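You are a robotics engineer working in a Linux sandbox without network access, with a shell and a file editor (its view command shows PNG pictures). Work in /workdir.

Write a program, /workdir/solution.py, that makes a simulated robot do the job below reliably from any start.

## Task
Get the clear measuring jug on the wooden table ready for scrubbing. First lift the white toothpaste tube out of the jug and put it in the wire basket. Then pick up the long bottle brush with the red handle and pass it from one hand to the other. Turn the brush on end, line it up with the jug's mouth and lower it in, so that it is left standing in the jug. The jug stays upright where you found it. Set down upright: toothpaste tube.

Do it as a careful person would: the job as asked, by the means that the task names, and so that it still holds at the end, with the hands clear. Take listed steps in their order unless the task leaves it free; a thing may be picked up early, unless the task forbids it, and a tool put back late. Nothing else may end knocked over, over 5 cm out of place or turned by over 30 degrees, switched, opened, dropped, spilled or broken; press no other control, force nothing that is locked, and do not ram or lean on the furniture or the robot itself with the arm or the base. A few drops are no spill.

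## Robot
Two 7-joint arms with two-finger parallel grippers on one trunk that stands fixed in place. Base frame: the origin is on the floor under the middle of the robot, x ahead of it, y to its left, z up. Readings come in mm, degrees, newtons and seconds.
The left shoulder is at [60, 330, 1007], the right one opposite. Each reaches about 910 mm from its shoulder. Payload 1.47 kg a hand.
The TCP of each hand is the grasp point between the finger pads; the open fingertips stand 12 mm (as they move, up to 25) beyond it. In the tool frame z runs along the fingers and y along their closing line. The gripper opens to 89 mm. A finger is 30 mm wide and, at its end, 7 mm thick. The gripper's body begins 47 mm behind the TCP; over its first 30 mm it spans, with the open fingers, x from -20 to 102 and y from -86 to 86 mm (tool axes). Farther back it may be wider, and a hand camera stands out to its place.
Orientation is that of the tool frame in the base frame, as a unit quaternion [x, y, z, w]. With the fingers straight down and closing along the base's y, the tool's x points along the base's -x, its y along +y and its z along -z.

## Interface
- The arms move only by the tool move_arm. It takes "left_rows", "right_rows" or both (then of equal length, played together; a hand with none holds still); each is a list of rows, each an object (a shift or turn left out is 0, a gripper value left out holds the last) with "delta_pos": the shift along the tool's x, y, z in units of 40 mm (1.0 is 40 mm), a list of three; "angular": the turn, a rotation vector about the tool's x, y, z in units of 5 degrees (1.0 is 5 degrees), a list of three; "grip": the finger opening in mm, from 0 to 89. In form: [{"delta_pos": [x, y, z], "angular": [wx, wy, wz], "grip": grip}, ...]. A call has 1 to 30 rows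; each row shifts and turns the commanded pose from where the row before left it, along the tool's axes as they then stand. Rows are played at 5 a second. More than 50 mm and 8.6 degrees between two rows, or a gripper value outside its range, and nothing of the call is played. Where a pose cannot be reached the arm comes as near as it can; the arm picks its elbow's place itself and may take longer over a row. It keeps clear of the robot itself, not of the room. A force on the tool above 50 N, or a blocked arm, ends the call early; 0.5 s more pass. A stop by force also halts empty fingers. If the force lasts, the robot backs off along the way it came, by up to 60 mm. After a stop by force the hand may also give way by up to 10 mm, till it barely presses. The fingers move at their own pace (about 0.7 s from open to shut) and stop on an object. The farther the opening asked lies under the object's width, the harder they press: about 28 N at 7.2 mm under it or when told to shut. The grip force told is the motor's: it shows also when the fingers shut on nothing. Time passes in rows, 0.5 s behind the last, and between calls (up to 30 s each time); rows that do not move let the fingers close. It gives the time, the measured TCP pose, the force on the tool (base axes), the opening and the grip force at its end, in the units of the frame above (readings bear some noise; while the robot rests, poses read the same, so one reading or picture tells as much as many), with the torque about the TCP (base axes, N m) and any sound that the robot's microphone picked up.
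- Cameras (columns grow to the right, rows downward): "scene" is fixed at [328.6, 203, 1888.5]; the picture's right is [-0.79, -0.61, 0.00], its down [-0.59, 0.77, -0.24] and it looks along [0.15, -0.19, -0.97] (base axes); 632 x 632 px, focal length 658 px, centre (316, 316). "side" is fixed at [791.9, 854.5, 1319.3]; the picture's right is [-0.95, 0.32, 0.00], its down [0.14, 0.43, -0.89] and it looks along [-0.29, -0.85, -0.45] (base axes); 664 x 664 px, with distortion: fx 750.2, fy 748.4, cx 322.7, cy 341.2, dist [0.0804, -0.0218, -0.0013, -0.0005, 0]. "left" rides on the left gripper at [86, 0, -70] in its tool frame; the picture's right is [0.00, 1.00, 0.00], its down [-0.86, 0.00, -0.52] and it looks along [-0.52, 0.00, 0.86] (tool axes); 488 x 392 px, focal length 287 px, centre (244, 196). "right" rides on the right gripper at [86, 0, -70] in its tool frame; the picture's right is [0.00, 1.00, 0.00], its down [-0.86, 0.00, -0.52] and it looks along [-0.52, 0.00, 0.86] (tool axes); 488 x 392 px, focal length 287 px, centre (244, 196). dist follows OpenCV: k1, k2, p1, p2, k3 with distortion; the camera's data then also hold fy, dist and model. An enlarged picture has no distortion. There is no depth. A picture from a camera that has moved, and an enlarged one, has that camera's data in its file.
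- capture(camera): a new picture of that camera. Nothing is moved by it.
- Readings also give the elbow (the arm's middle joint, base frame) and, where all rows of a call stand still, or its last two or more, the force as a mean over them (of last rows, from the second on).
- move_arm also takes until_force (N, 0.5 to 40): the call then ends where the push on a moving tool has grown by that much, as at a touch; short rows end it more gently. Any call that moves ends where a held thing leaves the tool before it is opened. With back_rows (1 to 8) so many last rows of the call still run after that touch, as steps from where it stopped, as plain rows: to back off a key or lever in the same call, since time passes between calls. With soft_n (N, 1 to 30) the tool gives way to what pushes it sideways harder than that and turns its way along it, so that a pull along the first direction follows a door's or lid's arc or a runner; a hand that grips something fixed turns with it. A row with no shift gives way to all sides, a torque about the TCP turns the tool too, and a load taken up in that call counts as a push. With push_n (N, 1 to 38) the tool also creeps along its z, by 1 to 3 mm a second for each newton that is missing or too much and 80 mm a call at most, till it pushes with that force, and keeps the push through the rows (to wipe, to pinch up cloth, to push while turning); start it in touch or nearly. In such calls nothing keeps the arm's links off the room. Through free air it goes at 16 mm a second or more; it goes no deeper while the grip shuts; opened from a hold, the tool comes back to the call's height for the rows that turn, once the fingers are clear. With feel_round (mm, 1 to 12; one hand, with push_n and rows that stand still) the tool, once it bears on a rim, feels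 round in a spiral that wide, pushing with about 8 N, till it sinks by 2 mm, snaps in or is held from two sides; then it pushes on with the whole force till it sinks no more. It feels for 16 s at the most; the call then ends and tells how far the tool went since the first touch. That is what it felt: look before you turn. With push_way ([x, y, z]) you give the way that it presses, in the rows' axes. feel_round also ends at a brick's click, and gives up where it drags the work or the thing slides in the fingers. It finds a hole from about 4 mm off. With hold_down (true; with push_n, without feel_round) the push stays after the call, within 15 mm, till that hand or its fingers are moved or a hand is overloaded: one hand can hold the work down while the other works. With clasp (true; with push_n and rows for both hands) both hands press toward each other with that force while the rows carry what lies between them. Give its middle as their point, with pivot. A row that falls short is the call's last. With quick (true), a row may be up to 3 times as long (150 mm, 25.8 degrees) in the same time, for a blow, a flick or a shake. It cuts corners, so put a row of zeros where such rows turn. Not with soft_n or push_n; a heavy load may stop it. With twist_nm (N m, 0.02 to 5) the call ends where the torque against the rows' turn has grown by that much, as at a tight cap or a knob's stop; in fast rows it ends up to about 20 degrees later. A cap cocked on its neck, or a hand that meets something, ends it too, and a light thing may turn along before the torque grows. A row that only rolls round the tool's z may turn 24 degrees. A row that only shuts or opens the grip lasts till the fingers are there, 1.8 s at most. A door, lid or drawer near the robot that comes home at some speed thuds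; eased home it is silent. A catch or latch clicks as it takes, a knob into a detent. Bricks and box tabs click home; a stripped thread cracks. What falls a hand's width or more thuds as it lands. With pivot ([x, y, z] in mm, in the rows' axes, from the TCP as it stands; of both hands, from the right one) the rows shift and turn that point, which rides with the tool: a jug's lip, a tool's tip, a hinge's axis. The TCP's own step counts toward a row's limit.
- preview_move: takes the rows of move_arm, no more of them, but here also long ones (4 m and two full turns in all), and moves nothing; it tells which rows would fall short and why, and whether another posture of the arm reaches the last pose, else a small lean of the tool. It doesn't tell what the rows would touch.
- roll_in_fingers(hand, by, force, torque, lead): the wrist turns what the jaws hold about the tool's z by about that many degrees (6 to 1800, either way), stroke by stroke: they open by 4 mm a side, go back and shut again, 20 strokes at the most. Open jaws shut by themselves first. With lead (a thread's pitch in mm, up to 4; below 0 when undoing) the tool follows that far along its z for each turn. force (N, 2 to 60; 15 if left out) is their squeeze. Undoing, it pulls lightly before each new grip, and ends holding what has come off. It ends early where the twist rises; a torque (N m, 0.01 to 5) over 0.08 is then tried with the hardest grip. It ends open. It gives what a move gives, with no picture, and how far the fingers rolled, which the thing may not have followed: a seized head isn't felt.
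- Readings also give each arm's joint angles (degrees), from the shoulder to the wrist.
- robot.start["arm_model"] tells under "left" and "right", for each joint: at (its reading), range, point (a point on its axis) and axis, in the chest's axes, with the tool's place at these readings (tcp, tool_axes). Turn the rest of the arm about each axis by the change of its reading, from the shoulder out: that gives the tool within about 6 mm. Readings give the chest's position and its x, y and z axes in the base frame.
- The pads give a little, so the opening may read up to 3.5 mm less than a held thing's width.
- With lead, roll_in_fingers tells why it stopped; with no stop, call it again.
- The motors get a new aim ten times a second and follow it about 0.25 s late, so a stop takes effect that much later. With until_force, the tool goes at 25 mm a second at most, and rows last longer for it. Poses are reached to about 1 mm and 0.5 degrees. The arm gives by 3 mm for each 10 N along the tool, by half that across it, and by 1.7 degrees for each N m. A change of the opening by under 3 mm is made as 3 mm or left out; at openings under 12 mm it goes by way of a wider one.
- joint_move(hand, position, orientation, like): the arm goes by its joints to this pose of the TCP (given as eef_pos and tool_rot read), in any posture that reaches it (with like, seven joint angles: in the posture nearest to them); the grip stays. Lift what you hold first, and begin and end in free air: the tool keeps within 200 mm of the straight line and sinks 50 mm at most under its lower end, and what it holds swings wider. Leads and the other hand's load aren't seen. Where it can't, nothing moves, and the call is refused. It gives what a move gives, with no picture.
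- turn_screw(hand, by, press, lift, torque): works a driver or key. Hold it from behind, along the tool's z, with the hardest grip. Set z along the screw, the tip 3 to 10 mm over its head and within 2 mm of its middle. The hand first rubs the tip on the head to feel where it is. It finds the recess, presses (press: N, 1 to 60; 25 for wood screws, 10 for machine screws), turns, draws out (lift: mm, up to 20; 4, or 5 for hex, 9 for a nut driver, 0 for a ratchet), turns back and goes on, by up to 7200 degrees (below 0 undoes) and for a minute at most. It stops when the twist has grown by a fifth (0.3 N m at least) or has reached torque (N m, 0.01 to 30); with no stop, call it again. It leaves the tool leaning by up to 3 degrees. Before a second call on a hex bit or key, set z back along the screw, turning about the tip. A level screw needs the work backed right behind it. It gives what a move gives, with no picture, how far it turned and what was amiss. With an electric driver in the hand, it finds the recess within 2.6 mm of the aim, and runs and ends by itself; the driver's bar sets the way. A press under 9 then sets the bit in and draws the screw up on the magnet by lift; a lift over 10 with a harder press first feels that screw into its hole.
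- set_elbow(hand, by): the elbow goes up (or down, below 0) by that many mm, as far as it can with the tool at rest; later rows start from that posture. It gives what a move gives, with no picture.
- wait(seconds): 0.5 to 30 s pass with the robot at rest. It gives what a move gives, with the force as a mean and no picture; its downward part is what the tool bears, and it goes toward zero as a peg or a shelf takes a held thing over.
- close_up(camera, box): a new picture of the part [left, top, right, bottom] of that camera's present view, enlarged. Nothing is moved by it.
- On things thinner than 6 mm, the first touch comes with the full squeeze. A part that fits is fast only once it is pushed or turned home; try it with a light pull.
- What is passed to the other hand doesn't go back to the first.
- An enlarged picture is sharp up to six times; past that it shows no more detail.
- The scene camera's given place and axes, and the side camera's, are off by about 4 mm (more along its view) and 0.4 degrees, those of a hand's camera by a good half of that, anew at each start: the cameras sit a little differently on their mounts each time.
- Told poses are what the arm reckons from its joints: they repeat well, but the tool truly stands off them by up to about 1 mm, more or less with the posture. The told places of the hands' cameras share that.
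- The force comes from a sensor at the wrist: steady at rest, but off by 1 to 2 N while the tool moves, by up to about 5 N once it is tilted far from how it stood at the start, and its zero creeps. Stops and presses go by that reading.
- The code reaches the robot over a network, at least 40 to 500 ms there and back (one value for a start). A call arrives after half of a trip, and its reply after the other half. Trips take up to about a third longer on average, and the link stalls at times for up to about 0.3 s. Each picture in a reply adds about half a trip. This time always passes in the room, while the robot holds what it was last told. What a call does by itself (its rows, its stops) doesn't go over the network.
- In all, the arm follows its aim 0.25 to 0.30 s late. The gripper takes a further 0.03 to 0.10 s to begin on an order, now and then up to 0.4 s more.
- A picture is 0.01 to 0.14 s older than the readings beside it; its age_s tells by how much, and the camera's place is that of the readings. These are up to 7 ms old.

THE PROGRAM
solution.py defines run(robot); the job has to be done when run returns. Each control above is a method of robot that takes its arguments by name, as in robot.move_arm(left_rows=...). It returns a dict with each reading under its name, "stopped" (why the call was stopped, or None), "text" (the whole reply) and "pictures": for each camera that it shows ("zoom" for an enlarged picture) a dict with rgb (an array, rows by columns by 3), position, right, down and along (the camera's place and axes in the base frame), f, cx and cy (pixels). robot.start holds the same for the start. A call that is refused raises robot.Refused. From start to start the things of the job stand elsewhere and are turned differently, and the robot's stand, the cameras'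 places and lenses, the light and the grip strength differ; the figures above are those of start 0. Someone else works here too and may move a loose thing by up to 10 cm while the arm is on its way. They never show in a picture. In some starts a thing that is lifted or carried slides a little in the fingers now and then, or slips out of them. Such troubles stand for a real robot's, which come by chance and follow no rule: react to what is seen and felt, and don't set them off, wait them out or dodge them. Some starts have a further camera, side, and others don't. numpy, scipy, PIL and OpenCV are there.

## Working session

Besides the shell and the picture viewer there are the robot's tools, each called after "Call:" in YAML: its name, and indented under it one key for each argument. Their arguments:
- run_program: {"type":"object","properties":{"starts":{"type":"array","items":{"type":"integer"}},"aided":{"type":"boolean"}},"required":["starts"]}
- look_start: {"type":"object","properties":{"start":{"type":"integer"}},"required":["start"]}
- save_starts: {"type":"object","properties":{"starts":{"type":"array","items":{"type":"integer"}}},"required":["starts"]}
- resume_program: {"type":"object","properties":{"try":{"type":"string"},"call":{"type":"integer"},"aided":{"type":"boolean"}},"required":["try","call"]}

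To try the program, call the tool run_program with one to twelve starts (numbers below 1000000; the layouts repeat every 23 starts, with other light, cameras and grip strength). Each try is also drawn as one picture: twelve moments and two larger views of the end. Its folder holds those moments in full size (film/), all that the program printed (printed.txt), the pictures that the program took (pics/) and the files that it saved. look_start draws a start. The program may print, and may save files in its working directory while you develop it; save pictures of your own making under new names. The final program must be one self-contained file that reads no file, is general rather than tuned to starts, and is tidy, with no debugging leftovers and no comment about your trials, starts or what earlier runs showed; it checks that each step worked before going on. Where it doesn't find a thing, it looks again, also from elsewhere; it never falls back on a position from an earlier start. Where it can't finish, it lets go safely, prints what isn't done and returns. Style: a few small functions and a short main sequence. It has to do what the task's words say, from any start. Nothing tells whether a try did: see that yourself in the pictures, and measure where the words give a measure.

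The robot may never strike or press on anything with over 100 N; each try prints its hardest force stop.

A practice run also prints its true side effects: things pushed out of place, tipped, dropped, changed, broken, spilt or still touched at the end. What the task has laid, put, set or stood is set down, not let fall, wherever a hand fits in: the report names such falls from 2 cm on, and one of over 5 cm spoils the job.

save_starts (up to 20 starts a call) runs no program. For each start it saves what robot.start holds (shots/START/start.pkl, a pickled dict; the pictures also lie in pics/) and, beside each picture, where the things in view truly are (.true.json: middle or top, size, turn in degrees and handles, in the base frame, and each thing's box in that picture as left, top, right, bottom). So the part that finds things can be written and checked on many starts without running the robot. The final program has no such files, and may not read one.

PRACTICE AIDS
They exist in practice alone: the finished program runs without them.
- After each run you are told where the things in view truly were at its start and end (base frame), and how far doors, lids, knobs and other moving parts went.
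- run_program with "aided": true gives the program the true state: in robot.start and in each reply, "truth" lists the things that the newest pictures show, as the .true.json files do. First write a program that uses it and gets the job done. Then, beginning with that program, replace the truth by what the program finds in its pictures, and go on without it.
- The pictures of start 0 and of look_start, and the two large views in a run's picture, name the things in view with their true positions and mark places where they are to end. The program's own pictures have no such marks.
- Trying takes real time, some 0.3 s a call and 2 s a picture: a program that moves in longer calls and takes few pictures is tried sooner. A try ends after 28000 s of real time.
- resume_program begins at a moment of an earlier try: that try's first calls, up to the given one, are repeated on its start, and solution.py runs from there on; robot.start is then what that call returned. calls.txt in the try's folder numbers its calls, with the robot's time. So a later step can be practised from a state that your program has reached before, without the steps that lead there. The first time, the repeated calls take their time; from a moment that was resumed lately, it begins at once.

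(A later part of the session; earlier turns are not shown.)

Call:
run_program:
  starts: [0,1,2,3,4,5]
  aided: true

```text
start 0: the program ran to its end; ended at 89 s after 80 calls; force stops 0; side effects: bottle brush is still touched; picture: runs/011_start0/film.png
truly, at the start (base frame, mm): toothpaste tube middle [730.0, 131.0, 836.0], turned -90.0 degrees; basket top [506.0, -288.0, 755.0], turned 84.0 degrees; bottle brush middle [576.0, 270.0, 782.0], turned 105.0 degrees; measuring jug middle [730.0, 116.0, 822.0], turned -90.0 degrees; wire basket middle [506.0, -288.0, 825.0], turned 84.0 degrees
truly, at the end (base frame, mm): toothpaste tube middle [524.0, -288.0, 837.0], turned -86.0 degrees; basket top [506.0, -288.0, 755.0], turned 84.0 degrees; bottle brush middle [544.0, 179.0, 1254.0], turned 116.0 degrees; measuring jug middle [730.0, 116.0, 822.0], turned -90.0 degrees
truly, parts that move: navy bottle lid turns from 0 (shut) to 150 (open) degrees: -0 at the start, -0 to -0 on the way, -0 at the end; cream bottle lid turns from 0 (shut) to 150 (open) degrees: -0 at the start, -0 to -0 on the way, -0 at the end; navy bottle lid turns from 0 (shut) to 150 (open) degrees: -0 at the start, -0 to -0 on the way, -0 at the end; yellow bottle lid turns from 0 (shut) to 150 (open) degrees: -0 at the start, -0 to -0 on the way, -0 at the end; navy bottle lid turns from 0 (shut) to 150 (open) degrees: -0 at the start, -0 to -0 on the way, -0 at the end
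82.0], 'handles': [[578.0, 72.0, 1018.0]]}
move_arm left t 82.5 [ 573.8   91.2 1030.5] F [-0.1  0.1  0. ] op 60.4 0.1 q [ 17  33   4  61  12 100 -44] out 74  []
move_arm left t 83.9 [ 589.8   99.8 1081.6] F [ 0.2 -0.2 -0.2] op 60.4 0.0 q [ 16  50   6  24  11 121 -40] out 61  ['left hand out of reach, approached as far as the arm can: row 4 (row 4: the arm is stretched; short by 18.0 mm and 0.0 degrees)']
   want [-30. -21.  -7. 115.  47.  77. -84.]
joint_move left t 86.5 [ 480.   450.9 1200. ] F [-0.3  0.3  0. ] op 60.4 0.1 q [-28 -21  -9 115  46  77 -84] out 103  []
   TRUE {'name': 'bottle brush', 'centre': [538.0, 177.0, 1038.0], 'yaw': 116.0, 'tilt': 19, 'foot_top_z': [993.0, 1083.0], 'handles': [[578.0, 73.0, 1017.0]]}
   TRUE {'name': 'measuring jug', 'centre': [730.0, 116.0, 822.0], 'yaw': -90.0, 'tilt': 0, 'foot_top_z': [750.0, 895.0], 'handles': [[730.0, 36.0, 830.0]]}
move_arm right t 88.8 [ 590.3   41.  1229.9] F [1.5 1.6 0. ] op 19.5 27.0 q [ 12   2  15 116 -34 -22 130] out 104  []
   want [ 19.   4.   9. 107. -39.  -9.  37.]
REFUSED it found no way there; nothing moved
.
.
.
.
.
.
.
.
.
.
.
.
.
.
.
.
.
.
.
.
.
.
.
.
.
.
.
.
.
.
.
.
.
.
.
.
.
.
.
.
.
.
.
.
.
.
.
.
.
.
.
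.
.
.
.
.
.
.
.
.
.
.
.
.
.
.
.
.
.
.
.
.
.
.
.
.
.
.
.
.
.
.
.
.
.
.
.
.
.
.
.
.
.
.
.
.
.
.
.
.
.
.
.
.
.
.
.
.
.
.
.
.
.
.
.
.
.
.
.
.
.
.
.
.
.
.
.
.
.
.
.
.
.
.
.
.
.
.
.
.
.
.
.
.
.
.
.
.
.
.
.
.
.
.
.
.
.
.
.
.
.
.
.
.
.
.
.
.
.
.
.
.
.
.
.
.
.
.
.
.
.
.
.
.
.
.
.
.
.
.
.
.
.
.
.
.
.
.
.
.
.
.
.
.
.
.
.
.
.
.
.
.
.
.
.
.
.
.
.
.
.
.
.
.
.
.
.
.
.
.
.
.
.
.
.
.
.
.
.
.
.
.
.
.
.
.
.
.
.
.
.
.
.
.
.
.
.
.
.
.
.
.
.
.
.
.
.
.
.
.
.
.
.
.
.
.
.
.
.
.
.
.
.
.
.
.
.
.
.
.
.
.
.
.
.
.
.
.
.
.
.
.
.
.
.
.
.
.
.
.
.
.
.
.
.
.
.
.
.
.
.
.
.
.
.
.
.
.
.
.
.
.
.
.
.
.
.
.
.
.
.
.
.
.
.
.
.
.
.
.
.
.
.
.
.
.
.
.
.
.
.
.
.
.
.
.
.
.
.
.
.
.
.
.
.
.
.
.
.
.
.
.
.
.
.
.
.
.
.
.
.
.
.
.
.
.
.
.
.
.
.
.
.
.
.
.
.
.
.
.
.
.
.
.
.
.
.
.
.
.
.
.
.
.
.
.
.
.
.
.
.
.
.
.
.
.
.
.
.
.
.
.
.
.
.
.
.
.
.
.
.
.
.
.
.
.
.
.
.
.
.
.
.
.
.
.
.
.
.
.
.
.
.
.
.
.
.
.
.
.
.
.
.
.
.
.
.
.
.
.
.
.
.
.
.
.
.
.
.
.
.
.
.
.
.
.
.
.
.
.
.
.
.
.
.
.
.
.
.
.
.
.
.
.
.
.
.
.
.
.
.
.
.
.
.
.
.
.
.
.
.
.
.
.
.
.
.
.
.
.
.
.
.
.
.
.
.
.
.
.
.
.
.
.
.
.
.
.
.
.
.
.
.
.
.
.
.
.
.
.
.
.
.
.
.
.
.
.
.
.
.
.
.
.
.
.
.
.
.
.
.
.
.
.
.
.
.
.
.
.
.
.
.
.
.
.
.
.
.
.
.
.
.
.
.
.
.
.
.
.
.
.
.
.
.
.
.
.
.
.
.
.
.
.
.
.
.
.
.
.
.
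.
.
.
.
.
.
.
.
.
.
.
.
.
.
.
.
.
.
.
.
.
.
.
.
.
.
.
.
.
.
.
.
.
.
.
.
.
.
.
.
.
.
.
.
.
.
.
.
.

start 1: the program ran to its end; ended at 102 s after 89 calls; force stops 3, the hardest at 57 N; side effects: none; picture: runs/011_start1/film.png
truly, at the start (base frame, mm): toothpaste tube middle [680.0, -5.0, 836.0], turned -90.0 degrees; basket top [566.0, -420.0, 755.0], turned 103.0 degrees; bottle brush middle [609.0, 288.0, 782.0], turned -175.0 degrees; measuring jug middle [680.0, -20.0, 822.0], turned -90.0 degrees
truly, at the end (base frame, mm): toothpaste tube middle [588.0, -425.0, 837.0], turned -100.0 degrees; basket top [566.0, -420.0, 755.0], turned 103.0 degrees; bottle brush middle [518.0, 120.0, 764.0], turned 125.0 degrees; measuring jug middle [689.0, -28.0, 822.0], turned -100.0 degrees; yellow bottle lid middle [944.0, 190.0, 907.0], turned to -0.0 degrees (shut 0.0, open 150.0); wire basket middle [566.0, -420.0, 825.0], turned 103.0 degrees; cream bottle lid middle [968.0, 37.0, 882.0], turned to -0.0 degrees (shut 0.0, open 150.0); navy bottle lid middle [963.0, -102.0, 922.0], turned to -0.0 degrees (shut 0.0, open 150.0); wet wipe middle [828.0, -186.0, 759.0], its own corners [[840.0, -167.0, 756.0], [875.0, -145.0, 753.0], [780.0, -233.0, 772.0], [788.0, -245.0, 750.0]], 27% lying open; yellow bottle middle [944.0, 190.0, 827.0], turned -88.0 degrees; cream bottle middle [968.0, 37.0, 813.0], turned -87.0 degrees
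truly, parts that move: navy bottle lid turns from 0 (shut) to 150 (open) degrees: -0 at the start, -0 to -0 on the way, -0 at the end; cream bottle lid turns from 0 (shut) to 150 (open) degrees: -0 at the start, -0 to -0 on the way, -0 at the end; yellow bottle lid turns from 0 (shut) to 150 (open) degrees: -0 at the start, -0 to -0 on the way, -0 at the end; navy bottle lid turns from 0 (shut) to 150 (open) degrees: -0 at the start, -0 to -0 on the way, -0 at the end; navy bottle lid turns from 0 (shut) to 150 (open) degrees: -0 at the start, -0 to -0 on the way, -0 at the end
1 0.1 q [ 25  30   4 106   1  35 -26] out 45 stopped in row 6 (left hand): the force on the tool passed its limit at 55 N (the readings are from after the stop); the commanded pose is now the measured one ['stops so far: 3, the hardest at 57 N']
move_arm left t 96.3 [584.9  35.5 816.8] F [-1.5  1.6  5.6] op 0.0 20.2 q [ 26  30   4 105   0  37 -25] out 43  ['stops so far: 3, the hardest at 57 N']
move_arm left t 98.7 [ 576.2   42.4 1025.3] F [-0.2  0.8 -0.1] op 0.0 20.3 q [ 26  24   4  75  -2  82 -24] out 50  ['stops so far: 3, the hardest at 57 N']
wait left t 101.3 [ 576.4   42.5 1025.3] F [-0.3  0.8  0.2] op 0.0 19.6 q [ 26  24   4  75  -2  82 -24] out 50  ['stops so far: 3, the hardest at 57 N']
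EVENT lost bottle brush left [ 576.4   42.5 1025.3]
   TRUE {'name': 'bottle brush', 'centre': [518.0, 120.0, 764.0], 'yaw': 125.0, 'tilt': 169, 'foot_top_z': [702.0, 826.0], 'handles': [[586.0, 28.0, 763.0]]}
   TRUE {'name': 'measuring jug', 'centre': [689.0, -28.0, 822.0], 'yaw': -100.0, 'tilt': 0, 'foot_top_z': [750.0, 895.0], 'handles': [[674.0, -107.0, 830.0]]}
TROUBLE bottle brush
.
.
.
.
.
.
.
.
.
.
.
.
.
.
.
.
.
.
.
.
.
.
.
.
.
.
.
.
.
.
.
.
.
.
.
.
.
.
.
.
.
.
.
.
.
.
.
.
.
.
.
.
.
.
.
.
.
.
.
.
.
.
.
.
.
.
.
.
.
.
.
.
.
.
.
.
.
.
.
.
.
.
.
.
.
.
.
.
.
.
.
.
.
.
.
.
.
.
.
.
.
.
.
.
.
.
.
.
.
.
.
.
.
.
.
.
.
.
.
.
.
.
.
.
.
.
.
.
.
.
.
.
.
.
.
.
.
.
.
.
.
.
.
.
.
.
.
.
.
.
.
.
.
.
.
.
.
.
.
.
.
.
.
.
.
.
.
.
.
.
.
.
.
.
.
.
.
.
.
.
.
.
.
.
.
.
.
.
.
.
.
.
.
.
.
.
.
.
.
.
.
.
.
.
.
.
.
.
.
.
.
.
.
.
.
.
.
.
.
.
.
.
.
.
.
.
.
.
.
.
.
.
.
.
.
.
.
.
.
.
.
.
.
.
.
.
.
.
.
.
.
.
.
.
.
.
.
.
.
.
.
.
.
.
.
.
.
.
.
.
.
.
.
.
.
.
.
.
.
.
.
.
.
.
.
.
.
.
.
.
.
.
.
.
.
.
.
.
.
.
.
.
.
.
.
.
.
.
.
.
.
.
.
.
.
.
.
.
.
.
.
.
.
.
.
.
.
.
.
.
.
.
.
.
.
.
.
.
.
.
.
.
.
.
.
.
.
.
.
.
.
.
.
.
.
.
.
.
.
.
.
.
.
.
.
.
.
.
.
.
.
.
.
.
.
.
.
.
.
.
.
.
.
.
.
.
.
.
.
.
.
.
.
.
.
.
.
.
.
.
.
.
.
.
.
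.
.
.
.
.
.
.
.
.
.
.
.
.
.
.
.
.
.
.
.
.
.
.
.
.
.
.
.
.
.
.
.
.
.
.
.
.
.
.
.
.
.
.
.
.
.
.
.
.
.
.
.
.
.
.
.
.
.
.
.
.
.
.
.
.
.
.
.
.
.
.
.
.
.
.
.
.
.
.
.
.
.
.
.
.
.
.
.
.
.
.
.
.
.
.
.
.
.
.
.
.
.
.
.
.
.
.
.
.
.
.
.
.
.
.
.
.
.
.
.
.
.
.
.
.
.
.
.
.
.
.
.
.
.
.
.
.
.
.
.
.
.
.
.
.
.
.
.
.
.
.
.
.
.
.
.
.
.
.
.
.
.
.
.
.
.
.
.
.
.
.
.
.
.
.
.
.
.
.
.
.
.
.
.
.
.
.
.
.
.
.
.
.
.
.
.
.
.
.
.
.
.
.
.
.
.
.
.
.
.
.
.
.
.
.
.
.
.
.
.
.
.
.
.
.
.
.
.
.
.
.
.
.
.
.
.
.
.
.
.
.
.
.
.
.
.
.
.
.
.
.
.
.
.
.
.
.
.
.
.
.
.
.
.
.
.
.
.
.
.
.
.
.
.
.
.
.
.
.
.
.
.
.
.
.
.
.
.
.
.
.
.
.
.
.

start 2: the program ran to its end; ended at 76 s after 52 calls; force stops 0; side effects: bottle brush is still touched; picture: runs/011_start2/film.png
truly, at the start (base frame, mm): toothpaste tube middle [730.0, 119.0, 836.0], turned -90.0 degrees; basket top [536.0, -222.0, 755.0], turned -171.0 degrees; bottle brush middle [514.0, 156.0, 782.0], turned 82.0 degrees; measuring jug middle [730.0, 104.0, 822.0], turned -90.0 degrees; wire basket middle [536.0, -222.0, 825.0], turned -171.0 degrees
truly, at the end (base frame, mm): toothpaste tube middle [556.0, -218.0, 837.0], turned -77.0 degrees; basket top [536.0, -222.0, 755.0], turned -171.0 degrees; bottle brush middle [529.0, 174.0, 1207.0], turned 123.0 degrees; measuring jug middle [730.0, 104.0, 822.0], turned -90.0 degrees
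truly, parts that move: navy bottle lid turns from 0 (shut) to 150 (open) degrees: -0 at the start, -0 to -0 on the way, -0 at the end; cream bottle lid turns from 0 (shut) to 150 (open) degrees: -0 at the start, -0 to -0 on the way, -0 at the end; yellow bottle lid turns from 0 (shut) to 150 (open) degrees: -0 at the start, -0 to -0 on the way, -0 at the end; navy bottle lid turns from 0 (shut) to 150 (open) degrees: -0 at the start, -0 to -0 on the way, -0 at the end
.0], 'handles': [[577.0, 71.0, 1015.0]]}
move_arm left t 67.5 [ 573.5   91.6 1030.8] F [-0.2  0.3  0. ] op 59.6 0.0 q [ 18  33   1  61  14 100 -45] out 72  []
move_arm left t 69.1 [ 589.9   99.8 1081.7] F [ 0.   0.2 -0.2] op 59.6 0.0 q [ 16  51   2  21  14 122 -41] out 60  ['left hand out of reach, approached as far as the arm can: row 4 (row 4: the arm is stretched; short by 18.0 mm and 0.0 degrees)']
   want [-29. -21.  -8. 115.  47.  77. -84.]
joint_move left t 72.1 [ 479.9  449.8 1200.1] F [-0.1  0.3  0.3] op 59.6 0.1 q [-28 -22  -9 115  46  76 -84] out 102  []
   TRUE {'name': 'bottle brush', 'centre': [524.0, 171.0, 999.0], 'yaw': 123.0, 'tilt': 26, 'foot_top_z': [914.0, 1085.0], 'handles': [[577.0, 71.0, 1015.0]]}
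   TRUE {'name': 'measuring jug', 'centre': [730.0, 104.0, 822.0], 'yaw': -90.0, 'tilt': 0, 'foot_top_z': [750.0, 895.0], 'handles': [[730.0, 24.0, 830.0]]}
move_arm right t 75.3 [ 593.5   42.2 1230.2] F [-1.8  0.5  2. ] op 19.6 28.1 q [  1   5  22  99 -95 -16 170] out 111  []
   want [ 11.   4.  16. 108. -47.  -9.  44.]
REFUSED it found no way there; nothing moved
.
.
.
.
.
.
.
.
.
.
.
.
.
.
.
.
.
.
.
.
.
.
.
.
.
.
.
.
.
.
.
.
.
.
.
.
.
.
.
.
.
.
.
.
.
.
.
.
.
.
.
.
.
.
.
.
.
.
.
.
.
.
.
.
.
.
.
.
.
.
.
.
.
.
.
.
.
.
.
.
.
.
.
.
.
.
.
.
.
.
.
.
.
.
.
.
.
.
.
.
.
.
.
.
.
.
.
.
.
.
.
.
.
.
.
.
.
.
.
.
.
.
.
.
.
.
.
.
.
.
.
.
.
.
.
.
.
.
.
.
.
.
.
.
.
.
.
.
.
.
.
.
.
.
.
.
.
.
.
.
.
.
.
.
.
.
.
.
.
.
.
.
.
.
.
.
.
.
.
.
.
.
.
.
.
.
.
.
.
.
.
.
.
.
.
.
.
.
.
.
.
.
.
.
.
.
.
.
.
.
.
.
.
.
.
.
.
.
.
.
.
.
.
.
.
.
.
.
.
.
.
.
.
.
.
.
.
.
.
.
.
.
.
.
.
.
.
.
.
.
.
.
.
.
.
.
.
.
.
.
.
.
.
.
.
.
.
.
.
.
.
.
.
.
.
.
.
.
.
.
.
.
.
.
.
.
.
.
.
.
.
.
.
.
.
.
.
.
.
.
.
.
.
.
.
.
.
.
.
.
.
.
.
.
.
.
.
.
.
.
.
.
.
.
.
.
.
.
.
.
.
.
.
.
.
.
.
.
.
.
.
.
.
.
.
.
.
.
.
.
.
.
.
.
.
.
.
.
.
.
.
.
.
.
.
.
.
.
.
.
.
.
.
.
.
.
.
.
.
.
.
.
.
.
.
.
.
.
.
.
.
.
.
.
.
.
.
.
.
.
.
.
.
.
.
.
.
.
.
.
.
.
.
.
.
.
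.
.
.
.
.
.
.
.
.
.
.
.
.
.
.
.
.
.
.
.
.
.
.
.
.
.
.
.
.
.
.
.
.
.
.
.
.
.
.
.
.
.
.
.
.
.
.
.
.
.
.
.
.
.
.
.
.
.
.
.
.
.
.
.
.
.
.
.
.
.
.
.
.
.
.
.
.
.
.
.
.
.
.
.
.
.
.
.
.
.
.
.
.
.
.
.
.
.
.
.
.
.
.
.
.
.
.
.
.
.
.
.
.
.
.
.
.
.
.
.
.
.
.
.
.
.
.
.
.
.
.
.
.
.
.
.
.
.
.
.
.
.
.
.
.
.
.
.
.
.
.
.
.
.
.
.
.
.
.
.
.
.
.
.
.
.
.
.
.
.
.
.
.
.
.
.
.
.
.
.
.
.
.
.
.
.
.
.
.
.
.
.
.
.
.
.
.
.
.
.
.
.
.
.
.
.
.
.
.
.
.
.
.
.
.
.
.
.
.
.
.
.
.
.
.
.
.
.
.
.
.
.
.
.
.
.
.
.
.
.
.
.
.
.
.
.
.
.
.
.
.
.
.
.
.
.
.
.
.
.
.
.
.
.
.
.
.
.
.
.
.
.
.
.
.
.
.
.
.
.
.
.
.
.

start 3: the program ran to its end; ended at 92 s after 68 calls; force stops 0; side effects: bottle brush is still touched; picture: runs/011_start3/film.png
truly, at the start (base frame, mm): toothpaste tube middle [730.0, 133.0, 836.0], turned -90.0 degrees; basket top [573.0, -214.0, 755.0], turned -84.0 degrees; bottle brush middle [658.0, 334.0, 782.0], turned -27.0 degrees; measuring jug middle [730.0, 118.0, 822.0], turned -90.0 degrees
truly, at the end (base frame, mm): toothpaste tube middle [593.0, -211.0, 837.0], turned -77.0 degrees; basket top [573.0, -214.0, 755.0], turned -84.0 degrees; bottle brush middle [541.0, 182.0, 1259.0], turned 110.0 degrees; measuring jug middle [730.0, 118.0, 822.0], turned -90.0 degrees
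truly, parts that move: navy bottle lid turns from 0 (shut) to 150 (open) degrees: -0 at the start, -0 to -0 on the way, -0 at the end; cream bottle lid turns from 0 (shut) to 150 (open) degrees: -0 at the start, -0 to -0 on the way, -0 at the end; yellow bottle lid turns from 0 (shut) to 150 (open) degrees: -0 at the start, -0 to -0 on the way, -0 at the end
 1085.0], 'handles': [[577.0, 73.0, 1017.0]]}
move_arm left t 82.0 [ 573.5   91.7 1030.3] F [0.  0.6 0. ] op 59.7 0.1 q [ 21  33  -3  60  16 101 134] out 66  []
move_arm left t 83.5 [ 589.4  100.1 1081.1] F [0.2 0.9 0.2] op 59.7 0.2 q [ 17  50  -1  22  16 122 138] out 61  ['left hand out of reach, approached as far as the arm can: row 4 (row 4: the arm is stretched; short by 18.0 mm and 0.0 degrees)']
   want [-24. -22. -12. 115.  45.  76. -83.]
joint_move left t 88.8 [ 479.7  450.5 1200.2] F [ 0.6 -0.6 -1.2] op 59.7 0.1 q [-24 -22 -12 115  45  76 -83] out 109  []
   TRUE {'name': 'bottle brush', 'centre': [536.0, 177.0, 1042.0], 'yaw': 110.0, 'tilt': 16, 'foot_top_z': [996.0, 1087.0], 'handles': [[577.0, 73.0, 1017.0]]}
   TRUE {'name': 'measuring jug', 'centre': [730.0, 118.0, 822.0], 'yaw': -90.0, 'tilt': 0, 'foot_top_z': [750.0, 895.0], 'handles': [[730.0, 38.0, 830.0]]}
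move_arm right t 91.3 [ 589.    44.1 1230.2] F [ 1.1 -0.2 -1.1] op 17.2 27.6 q [ 13   2  15 117 -30 -23 128] out 102  []
   want [ 20.   5.   9. 107. -38.  -9.  36.]
REFUSED it found no way there; nothing moved
.
.
.
.
.
.
.
.
.
.
.
.
.
.
.
.
.
.
.
.
.
.
.
.
.
.
.
.
.
.
.
.
.
.
.
.
.
.
.
.
.
.
.
.
.
.
.
.
.
.
.
.
.
.
.
.
.
.
.
.
.
.
.
.
.
.
.
.
.
.
.
.
.
.
.
.
.
.
.
.
.
.
.
.
.
.
.
.
.
.
.
.
.
.
.
.
.
.
.
.
.
.
.
.
.
.
.
.
.
.
.
.
.
.
.
.
.
.
.
.
.
.
.
.
.
.
.
.
.
.
.
.
.
.
.
.
.
.
.
.
.
.
.
.
.
.
.
.
.
.
.
.
.
.
.
.
.
.
.
.
.
.
.
.
.
.
.
.
.
.
.
.
.
.
.
.
.
.
.
.
.
.
.
.
.
.
.
.
.
.
.
.
.
.
.
.
.
.
.
.
.
.
.
.
.
.
.
.
.
.
.
.
.
.
.
.
.
.
.
.
.
.
.
.
.
.
.
.
.
.
.
.
.
.
.
.
.
.
.
.
.
.
.
.
.
.
.
.
.
.
.
.
.
.
.
.
.
.
.
.
.
.
.
.
.
.
.
.
.
.
.
.
.
.
.
.
.
.
.
.
.
.
.
.
.
.
.
.
.
.
.
.
.
.
.
.
.
.
.
.
.
.
.
.
.
.
.
.
.
.
.
.
.
.
.
.
.
.
.
.
.
.
.
.
.
.
.
.
.
.
.
.
.
.
.
.
.
.
.
.
.
.
.
.
.
.
.
.
.
.
.
.
.
.
.
.
.
.
.
.
.
.
.
.
.
.
.
.
.
.
.
.
.
.
.
.
.
.
.
.
.
.
.
.
.
.
.
.
.
.
.
.
.
.
.
.
.
.
.
.
.
.
.
.
.
.
.
.
.
.
.
.
.
.
.
.
.
.
.
.
.
.
.
.
.
.
.
.
.
.
.
.
.
.
.
.
.
.
.
.
.
.
.
.
.
.
.
.
.
.
.
.
.
.
.
.
.
.
.
.
.
.
.
.
.
.
.
.
.
.
.
.
.
.
.
.
.
.
.
.
.
.
.
.
.
.
.
.
.
.
.
.
.
.
.
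.
.
.
.
.
.
.
.
.
.
.
.
.
.
.
.
.
.
.
.
.
.
.
.
.
.
.
.
.
.
.
.
.
.
.
.
.
.
.
.
.
.
.
.
.
.
.
.
.
.
.
.
.
.
.
.
.
.
.
.
.
.
.
.
.
.
.
.
.
.
.
.
.
.
.
.
.
.
.
.
.
.
.
.
.
.
.
.
.
.
.
.
.
.
.
.
.
.
.
.
.
.
.
.
.
.
.
.
.
.
.
.
.
.
.
.
.
.
.
.
.
.
.
.
.
.
.
.
.
.
.
.
.
.
.
.
.
.
.
.
.
.
.
.
.
.
.
.
.
.
.
.
.
.
.
.
.
.
.
.
.
.
.
.
.
.
.
.
.
.
.
.
.
.
.
.
.
.
.
.
.
.
.
.
.
.
.
.
.
.
.
.
.
.
.
.
.
.
.
.
.
.
.
.
.

start 4: the program ran to its end; ended at 64 s after 52 calls; force stops 0; side effects: bottle brush is still touched; picture: runs/011_start4/film.png
truly, at the start (base frame, mm): toothpaste tube middle [780.0, 93.0, 836.0], turned -90.0 degrees; basket top [593.0, -296.0, 755.0], turned -160.0 degrees; bottle brush middle [557.0, 207.0, 782.0], turned 100.0 degrees; measuring jug middle [780.0, 78.0, 822.0], turned -90.0 degrees; wire basket middle [593.0, -296.0, 825.0], turned -160.0 degrees
truly, at the end (base frame, mm): toothpaste tube middle [614.0, -292.0, 837.0], turned -87.0 degrees; basket top [593.0, -296.0, 755.0], turned -160.0 degrees; bottle brush middle [546.0, 179.0, 1259.0], turned 115.0 degrees; measuring jug middle [780.0, 78.0, 822.0], turned -90.0 degrees
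truly, parts that move: navy bottle lid turns from 0 (shut) to 150 (open) degrees: -0 at the start, -0 to -0 on the way, -0 at the end; cream bottle lid turns from 0 (shut) to 150 (open) degrees: -0 at the start, -0 to -0 on the way, -0 at the end; yellow bottle lid turns from 0 (shut) to 150 (open) degrees: -0 at the start, -0 to -0 on the way, -0 at the end; navy bottle lid turns from 0 (shut) to 150 (open) degrees: -0 at the start, -0 to -0 on the way, -0 at the end
.0], 'handles': [[578.0, 72.0, 1017.0]]}
move_arm left t 57.4 [ 573.7   91.7 1030.6] F [ 0.   0.1 -0.1] op 60.5 0.1 q [ 16  33   4  61  12 101 -44] out 74  []
move_arm left t 58.9 [ 589.8  100.  1081.3] F [-0.2 -0.1  0.1] op 60.5 0.0 q [ 16  51   5  22  11 121 -40] out 60  ['left hand out of reach, approached as far as the arm can: row 4 (row 4: the arm is stretched; short by 18.0 mm and 0.0 degrees)']
   want [-30. -21.  -8. 115.  47.  77. -84.]
joint_move left t 61.6 [ 479.9  449.6 1199.9] F [-0.1  0.4 -0.3] op 60.5 0.0 q [-27 -22 -10 116  46  76 -84] out 103  []
   TRUE {'name': 'bottle brush', 'centre': [540.0, 177.0, 1042.0], 'yaw': 115.0, 'tilt': 20, 'foot_top_z': [991.0, 1092.0], 'handles': [[578.0, 72.0, 1017.0]]}
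   TRUE {'name': 'measuring jug', 'centre': [780.0, 78.0, 822.0], 'yaw': -90.0, 'tilt': 0, 'foot_top_z': [750.0, 895.0], 'handles': [[780.0, -2.0, 830.0]]}
move_arm right t 64.0 [ 591.    41.3 1230.3] F [ 0.3  0.4 -1. ] op 20.0 27.8 q [ 11   2  16 117 -31 -23 129] out 103  []
   want [ 16.   9.   9. 102. -39.  -7.  36.]
REFUSED it found no way there; nothing moved
.
.
.
.
.
.
.
.
.
.
.
.
.
.
.
.
.
.
.
.
.
.
.
.
.
.
.
.
.
.
.
.
.
.
.
.
.
.
.
.
.
.
.
.
.
.
.
.
.
.
.
.
.
.
.
.
.
.
.
.
.
.
.
.
.
.
.
.
.
.
.
.
.
.
.
.
.
.
.
.
.
.
.
.
.
.
.
.
.
.
.
.
.
.
.
.
.
.
.
.
.
.
.
.
.
.
.
.
.
.
.
.
.
.
.
.
.
.
.
.
.
.
.
.
.
.
.
.
.
.
.
.
.
.
.
.
.
.
.
.
.
.
.
.
.
.
.
.
.
.
.
.
.
.
.
.
.
.
.
.
.
.
.
.
.
.
.
.
.
.
.
.
.
.
.
.
.
.
.
.
.
.
.
.
.
.
.
.
.
.
.
.
.
.
.
.
.
.
.
.
.
.
.
.
.
.
.
.
.
.
.
.
.
.
.
.
.
.
.
.
.
.
.
.
.
.
.
.
.
.
.
.
.
.
.
.
.
.
.
.
.
.
.
.
.
.
.
.
.
.
.
.
.
.
.
.
.
.
.
.
.
.
.
.
.
.
.
.
.
.
.
.
.
.
.
.
.
.
.
.
.
.
.
.
.
.
.
.
.
.
.
.
.
.
.
.
.
.
.
.
.
.
.
.
.
.
.
.
.
.
.
.
.
.
.
.
.
.
.
.
.
.
.
.
.
.
.
.
.
.
.
.
.
.
.
.
.
.
.
.
.
.
.
.
.
.
.
.
.
.
.
.
.
.
.
.
.
.
.
.
.
.
.
.
.
.
.
.
.
.
.
.
.
.
.
.
.
.
.
.
.
.
.
.
.
.
.
.
.
.
.
.
.
.
.
.
.
.
.
.
.
.
.
.
.
.
.
.
.
.
.
.
.
.
.
.
.
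.
.
.
.
.
.
.
.
.
.
.
.
.
.
.
.
.
.
.
.
.
.
.
.
.
.
.
.
.
.
.
.
.
.
.
.
.
.
.
.
.
.
.
.
.
.
.
.
.
.
.
.
.
.
.
.
.
.
.
.
.
.
.
.
.
.
.
.
.
.
.
.
.
.
.
.
.
.
.
.
.
.
.
.
.
.
.
.
.
.
.
.
.
.
.
.
.
.
.
.
.
.
.
.
.
.
.
.
.
.
.
.
.
.
.
.
.
.
.
.
.
.
.
.
.
.
.
.
.
.
.
.
.
.
.
.
.
.
.
.
.
.
.
.
.
.
.
.
.
.
.
.
.
.
.
.
.
.
.
.
.
.
.
.
.
.
.
.
.
.
.
.
.
.
.
.
.
.
.
.
.
.
.
.
.
.
.
.
.
.
.
.
.
.
.
.
.
.
.
.
.
.
.
.
.
.
.
.
.
.
.
.
.
.
.
.
.
.
.
.
.
.
.
.
.
.
.
.
.
.
.
.
.
.
.
.
.
.
.
.
.
.
.
.
.
.
.
.
.
.
.
.
.
.
.
.
.
.
.
.
.
.
.
.
.
.
.
.
.
.
.
.
.
.
.
.
.
.
.
.
.
.
.

start 5: the program ran to its end; ended at 72 s after 52 calls; force stops 0; side effects: bottle brush is still touched; picture: runs/011_start5/film.png
truly, at the start (base frame, mm): toothpaste tube middle [780.0, 96.0, 836.0], turned -90.0 degrees; basket top [595.0, -286.0, 755.0], turned 64.0 degrees; bottle brush middle [608.0, 226.0, 782.0], turned 174.0 degrees; measuring jug middle [780.0, 81.0, 822.0], turned -90.0 degrees; wire basket middle [595.0, -286.0, 825.0], turned 64.0 degrees
truly, at the end (base frame, mm): toothpaste tube middle [614.0, -285.0, 837.0], turned -85.0 degrees; basket top [595.0, -286.0, 755.0], turned 64.0 degrees; bottle brush middle [543.0, 178.0, 1258.0], turned 116.0 degrees; measuring jug middle [780.0, 81.0, 822.0], turned -90.0 degrees
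truly, parts that move: navy bottle lid turns from 0 (shut) to 150 (open) degrees: -0 at the start, -0 to -0 on the way, -0 at the end; cream bottle lid turns from 0 (shut) to 150 (open) degrees: -0 at the start, -0 to -0 on the way, -0 at the end; yellow bottle lid turns from 0 (shut) to 150 (open) degrees: -0 at the start, -0 to -0 on the way, -0 at the end; navy bottle lid turns from 0 (shut) to 150 (open) degrees: -0 at the start, -0 to -0 on the way, -0 at the end; navy bottle lid turns from 0 (shut) to 150 (open) degrees: -0 at the start, -0 to -0 on the way, -0 at the end
7.0], 'handles': [[579.0, 71.0, 1018.0]]}
move_arm left t 64.8 [ 573.5   91.6 1030.4] F [-0.1  0.2 -0.4] op 60.0 0.0 q [ 16  33   4  61  12 100 -44] out 74  []
move_arm left t 66.3 [ 589.6   99.7 1081.5] F [ 0.1  0.2 -0.3] op 60.0 0.2 q [ 16  51   5  21  11 122 -40] out 59  ['left hand out of reach, approached as far as the arm can: row 4 (row 4: the arm is stretched; short by 18.0 mm and 0.0 degrees)']
   want [-30. -21.  -7. 115.  47.  77. -84.]
joint_move left t 69.1 [ 479.9  450.3 1200.3] F [-0.1  0.7  0.3] op 60.0 0.0 q [-28 -21  -9 115  46  77 -84] out 103  []
   TRUE {'name': 'bottle brush', 'centre': [538.0, 175.0, 1042.0], 'yaw': 116.0, 'tilt': 18, 'foot_top_z': [994.0, 1090.0], 'handles': [[579.0, 71.0, 1019.0]]}
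   TRUE {'name': 'measuring jug', 'centre': [780.0, 81.0, 822.0], 'yaw': -90.0, 'tilt': 0, 'foot_top_z': [750.0, 895.0], 'handles': [[780.0, 1.0, 830.0]]}
move_arm right t 71.7 [ 591.6   40.5 1229.9] F [ 0.1  0.4 -0.6] op 19.6 27.8 q [ 12   2  15 116 -34 -23 131] out 104  []
   want [ 16.   9.   9. 102. -40.  -7.  37.]
REFUSED it found no way there; nothing moved
.
.
.
.
.
.
.
.
.
.
.
.
.
.
.
.
.
.
.
.
.
.
.
.
.
.
.
.
.
.
.
.
.
.
.
.
.
.
.
.
.
.
.
.
.
.
.
.
.
.
.
.
.
.
.
.
.
.
.
.
.
.
.
.
.
.
.
.
.
.
.
.
.
.
.
.
.
.
.
.
.
.
.
.
.
.
.
.
.
.
.
.
.
.
.
.
.
.
.
.
.
.
.
.
.
.
.
.
.
.
.
.
.
.
.
.
.
.
.
.
.
.
.
.
.
.
.
.
.
.
.
.
.
.
.
.
.
.
.
.
.
.
.
.
.
.
.
.
.
.
.
.
.
.
.
.
.
.
.
.
.
.
.
.
.
.
.
.
.
.
.
.
.
.
.
.
.
.
.
.
.
.
.
.
.
.
.
.
.
.
.
.
.
.
.
.
.
.
.
.
.
.
.
.
.
.
.
.
.
.
.
.
.
.
.
.
.
.
.
.
.
.
.
.
.
.
.
.
.
.
.
.
.
.
.
.
.
.
.
.
.
.
.
.
.
.
.
.
.
.
.
.
.
.
.
.
.
.
.
.
.
.
.
.
.
.
.
.
.
.
.
.
.
.
.
.
.
.
.
.
.
.
.
.
.
.
.
.
.
.
.
.
.
.
.
.
.
.
.
.
.
.
.
.
.
.
.
.
.
.
.
.
.
.
.
.
.
.
.
.
.
.
.
.
.
.
.
.
.
.
.
.
.
.
.
.
.
.
.
.
.
.
.
.
.
.
.
.
.
.
.
.
.
.
.
.
.
.
.
.
.
.
.
.
.
.
.
.
.
.
.
.
.
.
.
.
.
.
.
.
.
.
.
.
.
.
.
.
.
.
.
.
.
.
.
.
.
.
.
.
.
.
.
.
.
.
.
.
.
.
.
.
.
.
.
.
.
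.
.
.
.
.
.
.
.
.
.
.
.
.
.
.
.
.
.
.
.
.
.
.
.
.
.
.
.
.
.
.
.
.
.
.
.
.
.
.
.
.
.
.
.
.
.
.
.
.
.
.
.
.
.
.
.
.
.
.
.
.
.
.
.
.
.
.
.
.
.
.
.
.
.
.
.
.
.
.
.
.
.
.
.
.
.
.
.
.
.
.
.
.
.
.
.
.
.
.
.
.
.
.
.
.
.
.
.
.
.
.
.
.
.
.
.
.
.
.
.
.
.
.
.
.
.
.
.
.
.
.
.
.
.
.
.
.
.
.
.
.
.
.
.
.
.
.
.
.
.
.
.
.
.
.
.
.
.
.
.
.
.
.
.
.
.
.
.
.
.
.
.
.
.
.
.
.
.
.
.
.
.
.
.
.
.
.
.
.
.
.
.
.
.
.
.
.
.
.
.
.
.
.
.
.
.
.
.
.
.
.
.
.
.
.
.
.
.
.
.
.
.
.
.
.
.
.
.
.
.
.
.
.
.
.
.
.
.
.
.
.
.
.
.
.
.
.
.
.
.
.
.
.
.
.
.
.
.
.
.
.
.
.
.
.
.
.
.
.
.
.
.
.
.
.
.
.
.
.
.
.
.
.
```

```bash
cd /workdir; sed -i "/print('.\\\\n' \* 700)/d" dev/e3.py; tail -4 dev/e3.py; cat > ev.sh <<'E'
#!/bin/bash
for d in "$@"; do echo "== $d"; grep -A1 -E 'EVENT' $d/printed.txt | grep -v '^--' | sed -e "s/'name': //; s/'foot_top_z': \[[^]]*\],\? *//; s/\.0\b//g" | cut -c1-150; done
E
chmod +x ev.sh; ./ev.sh runs/011_start*; echo; grep -E "^dir|TRUE.*brush|op (1|2)[0-9]\.[0-9] " runs/011_start2/printed.txt | sed -e "s/'name': 'bottle brush', //; s/'foot_top_z': \[[^]]*\],\? *//; s/ q \[.*//" | cut -c1-130
```

```text
_run = run
def run(robot):
    try: _run(robot)
    except Exception as e: print('EVENT crash', repr(e))
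== runs/011_start0
EVENT lost toothpaste tube right [729.8 129.7 984.9]
   TRUE {'toothpaste tube', 'centre': [732, 130, 836], 'yaw': -83, 'tilt': 0, }
EVENT lost toothpaste tube right [731.8 130.  989.7]
   TRUE {'toothpaste tube', 'centre': [729, 130, 836], 'yaw': -81, 'tilt': 0, }
== runs/011_start1
EVENT lost bottle brush left [ 596.1  117.2 1029.1]
   TRUE {'bottle brush', 'centre': [518, 120, 764], 'yaw': 125, 'tilt': 169, 'handles': [[586, 28, 763]]}
EVENT lost bottle brush left [ 576.6   42.6 1026.5]
   TRUE {'bottle brush', 'centre': [518, 120, 764], 'yaw': 125, 'tilt': 169, 'handles': [[586, 28, 763]]}
EVENT lost bottle brush left [ 575.3   41.2 1026.5]
   TRUE {'bottle brush', 'centre': [518, 120, 764], 'yaw': 125, 'tilt': 169, 'handles': [[586, 28, 763]]}
EVENT lost bottle brush left [ 576.4   42.5 1025.3]
   TRUE {'bottle brush', 'centre': [518, 120, 764], 'yaw': 125, 'tilt': 169, 'handles': [[586, 28, 763]]}
== runs/011_start2
== runs/011_start3
EVENT lost bottle brush left [ 576.7  377.1 1030. ]
   TRUE {'bottle brush', 'centre': [659, 399, 781], 'yaw': -28, 'tilt': 36, 'handles': [[556, 444, 763]]}
== runs/011_start4
== runs/011_start5

   TRUE {'centre': [514.0, 156.0, 782.0], 'yaw': 82.0, 'tilt': 0, 'handles': [[496.0, 45.0, 763.0]]}
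move_arm left t 50.5 [498.9  64.7 775.2] F [-0.2  0.2  0.2] op 24.0 27.5
move_arm left t 53.5 [ 498.7   64.9 1029.9] F [ 0.1  0.1 -0.8] op 24.0 28.5
   TRUE {'centre': [514.0, 155.0, 989.0], 'yaw': 82.0, 'tilt': 22, 'handles': [[496.0, 45.0, 1013.0]]}
joint_move left t 55.6 [ 573.6   91.3 1030.5] F [-0.1  0.2 -0.4] op 24.0 28.1
   TRUE {'centre': [523.0, 168.0, 992.0], 'yaw': 124.0, 'tilt': 29, 'handles': [[577.0, 71.0, 1015.0]]}
dir [-47.6  85.6 -20.3] [  7. -19.  -5.]
move_arm right t 65.5 [ 587.6   40.4 1022.3] F [-2.5  0.   2.3] op 20.0 27.4
   TRUE {'centre': [524.0, 170.0, 998.0], 'yaw': 123.0, 'tilt': 27, 'handles': [[577.0, 71.0, 1015.0]]}
   TRUE {'centre': [524.0, 171.0, 999.0], 'yaw': 123.0, 'tilt': 26, 'handles': [[577.0, 71.0, 1015.0]]}
move_arm right t 75.3 [ 593.5   42.2 1230.2] F [-1.8  0.5  2. ] op 19.6 28.1
```

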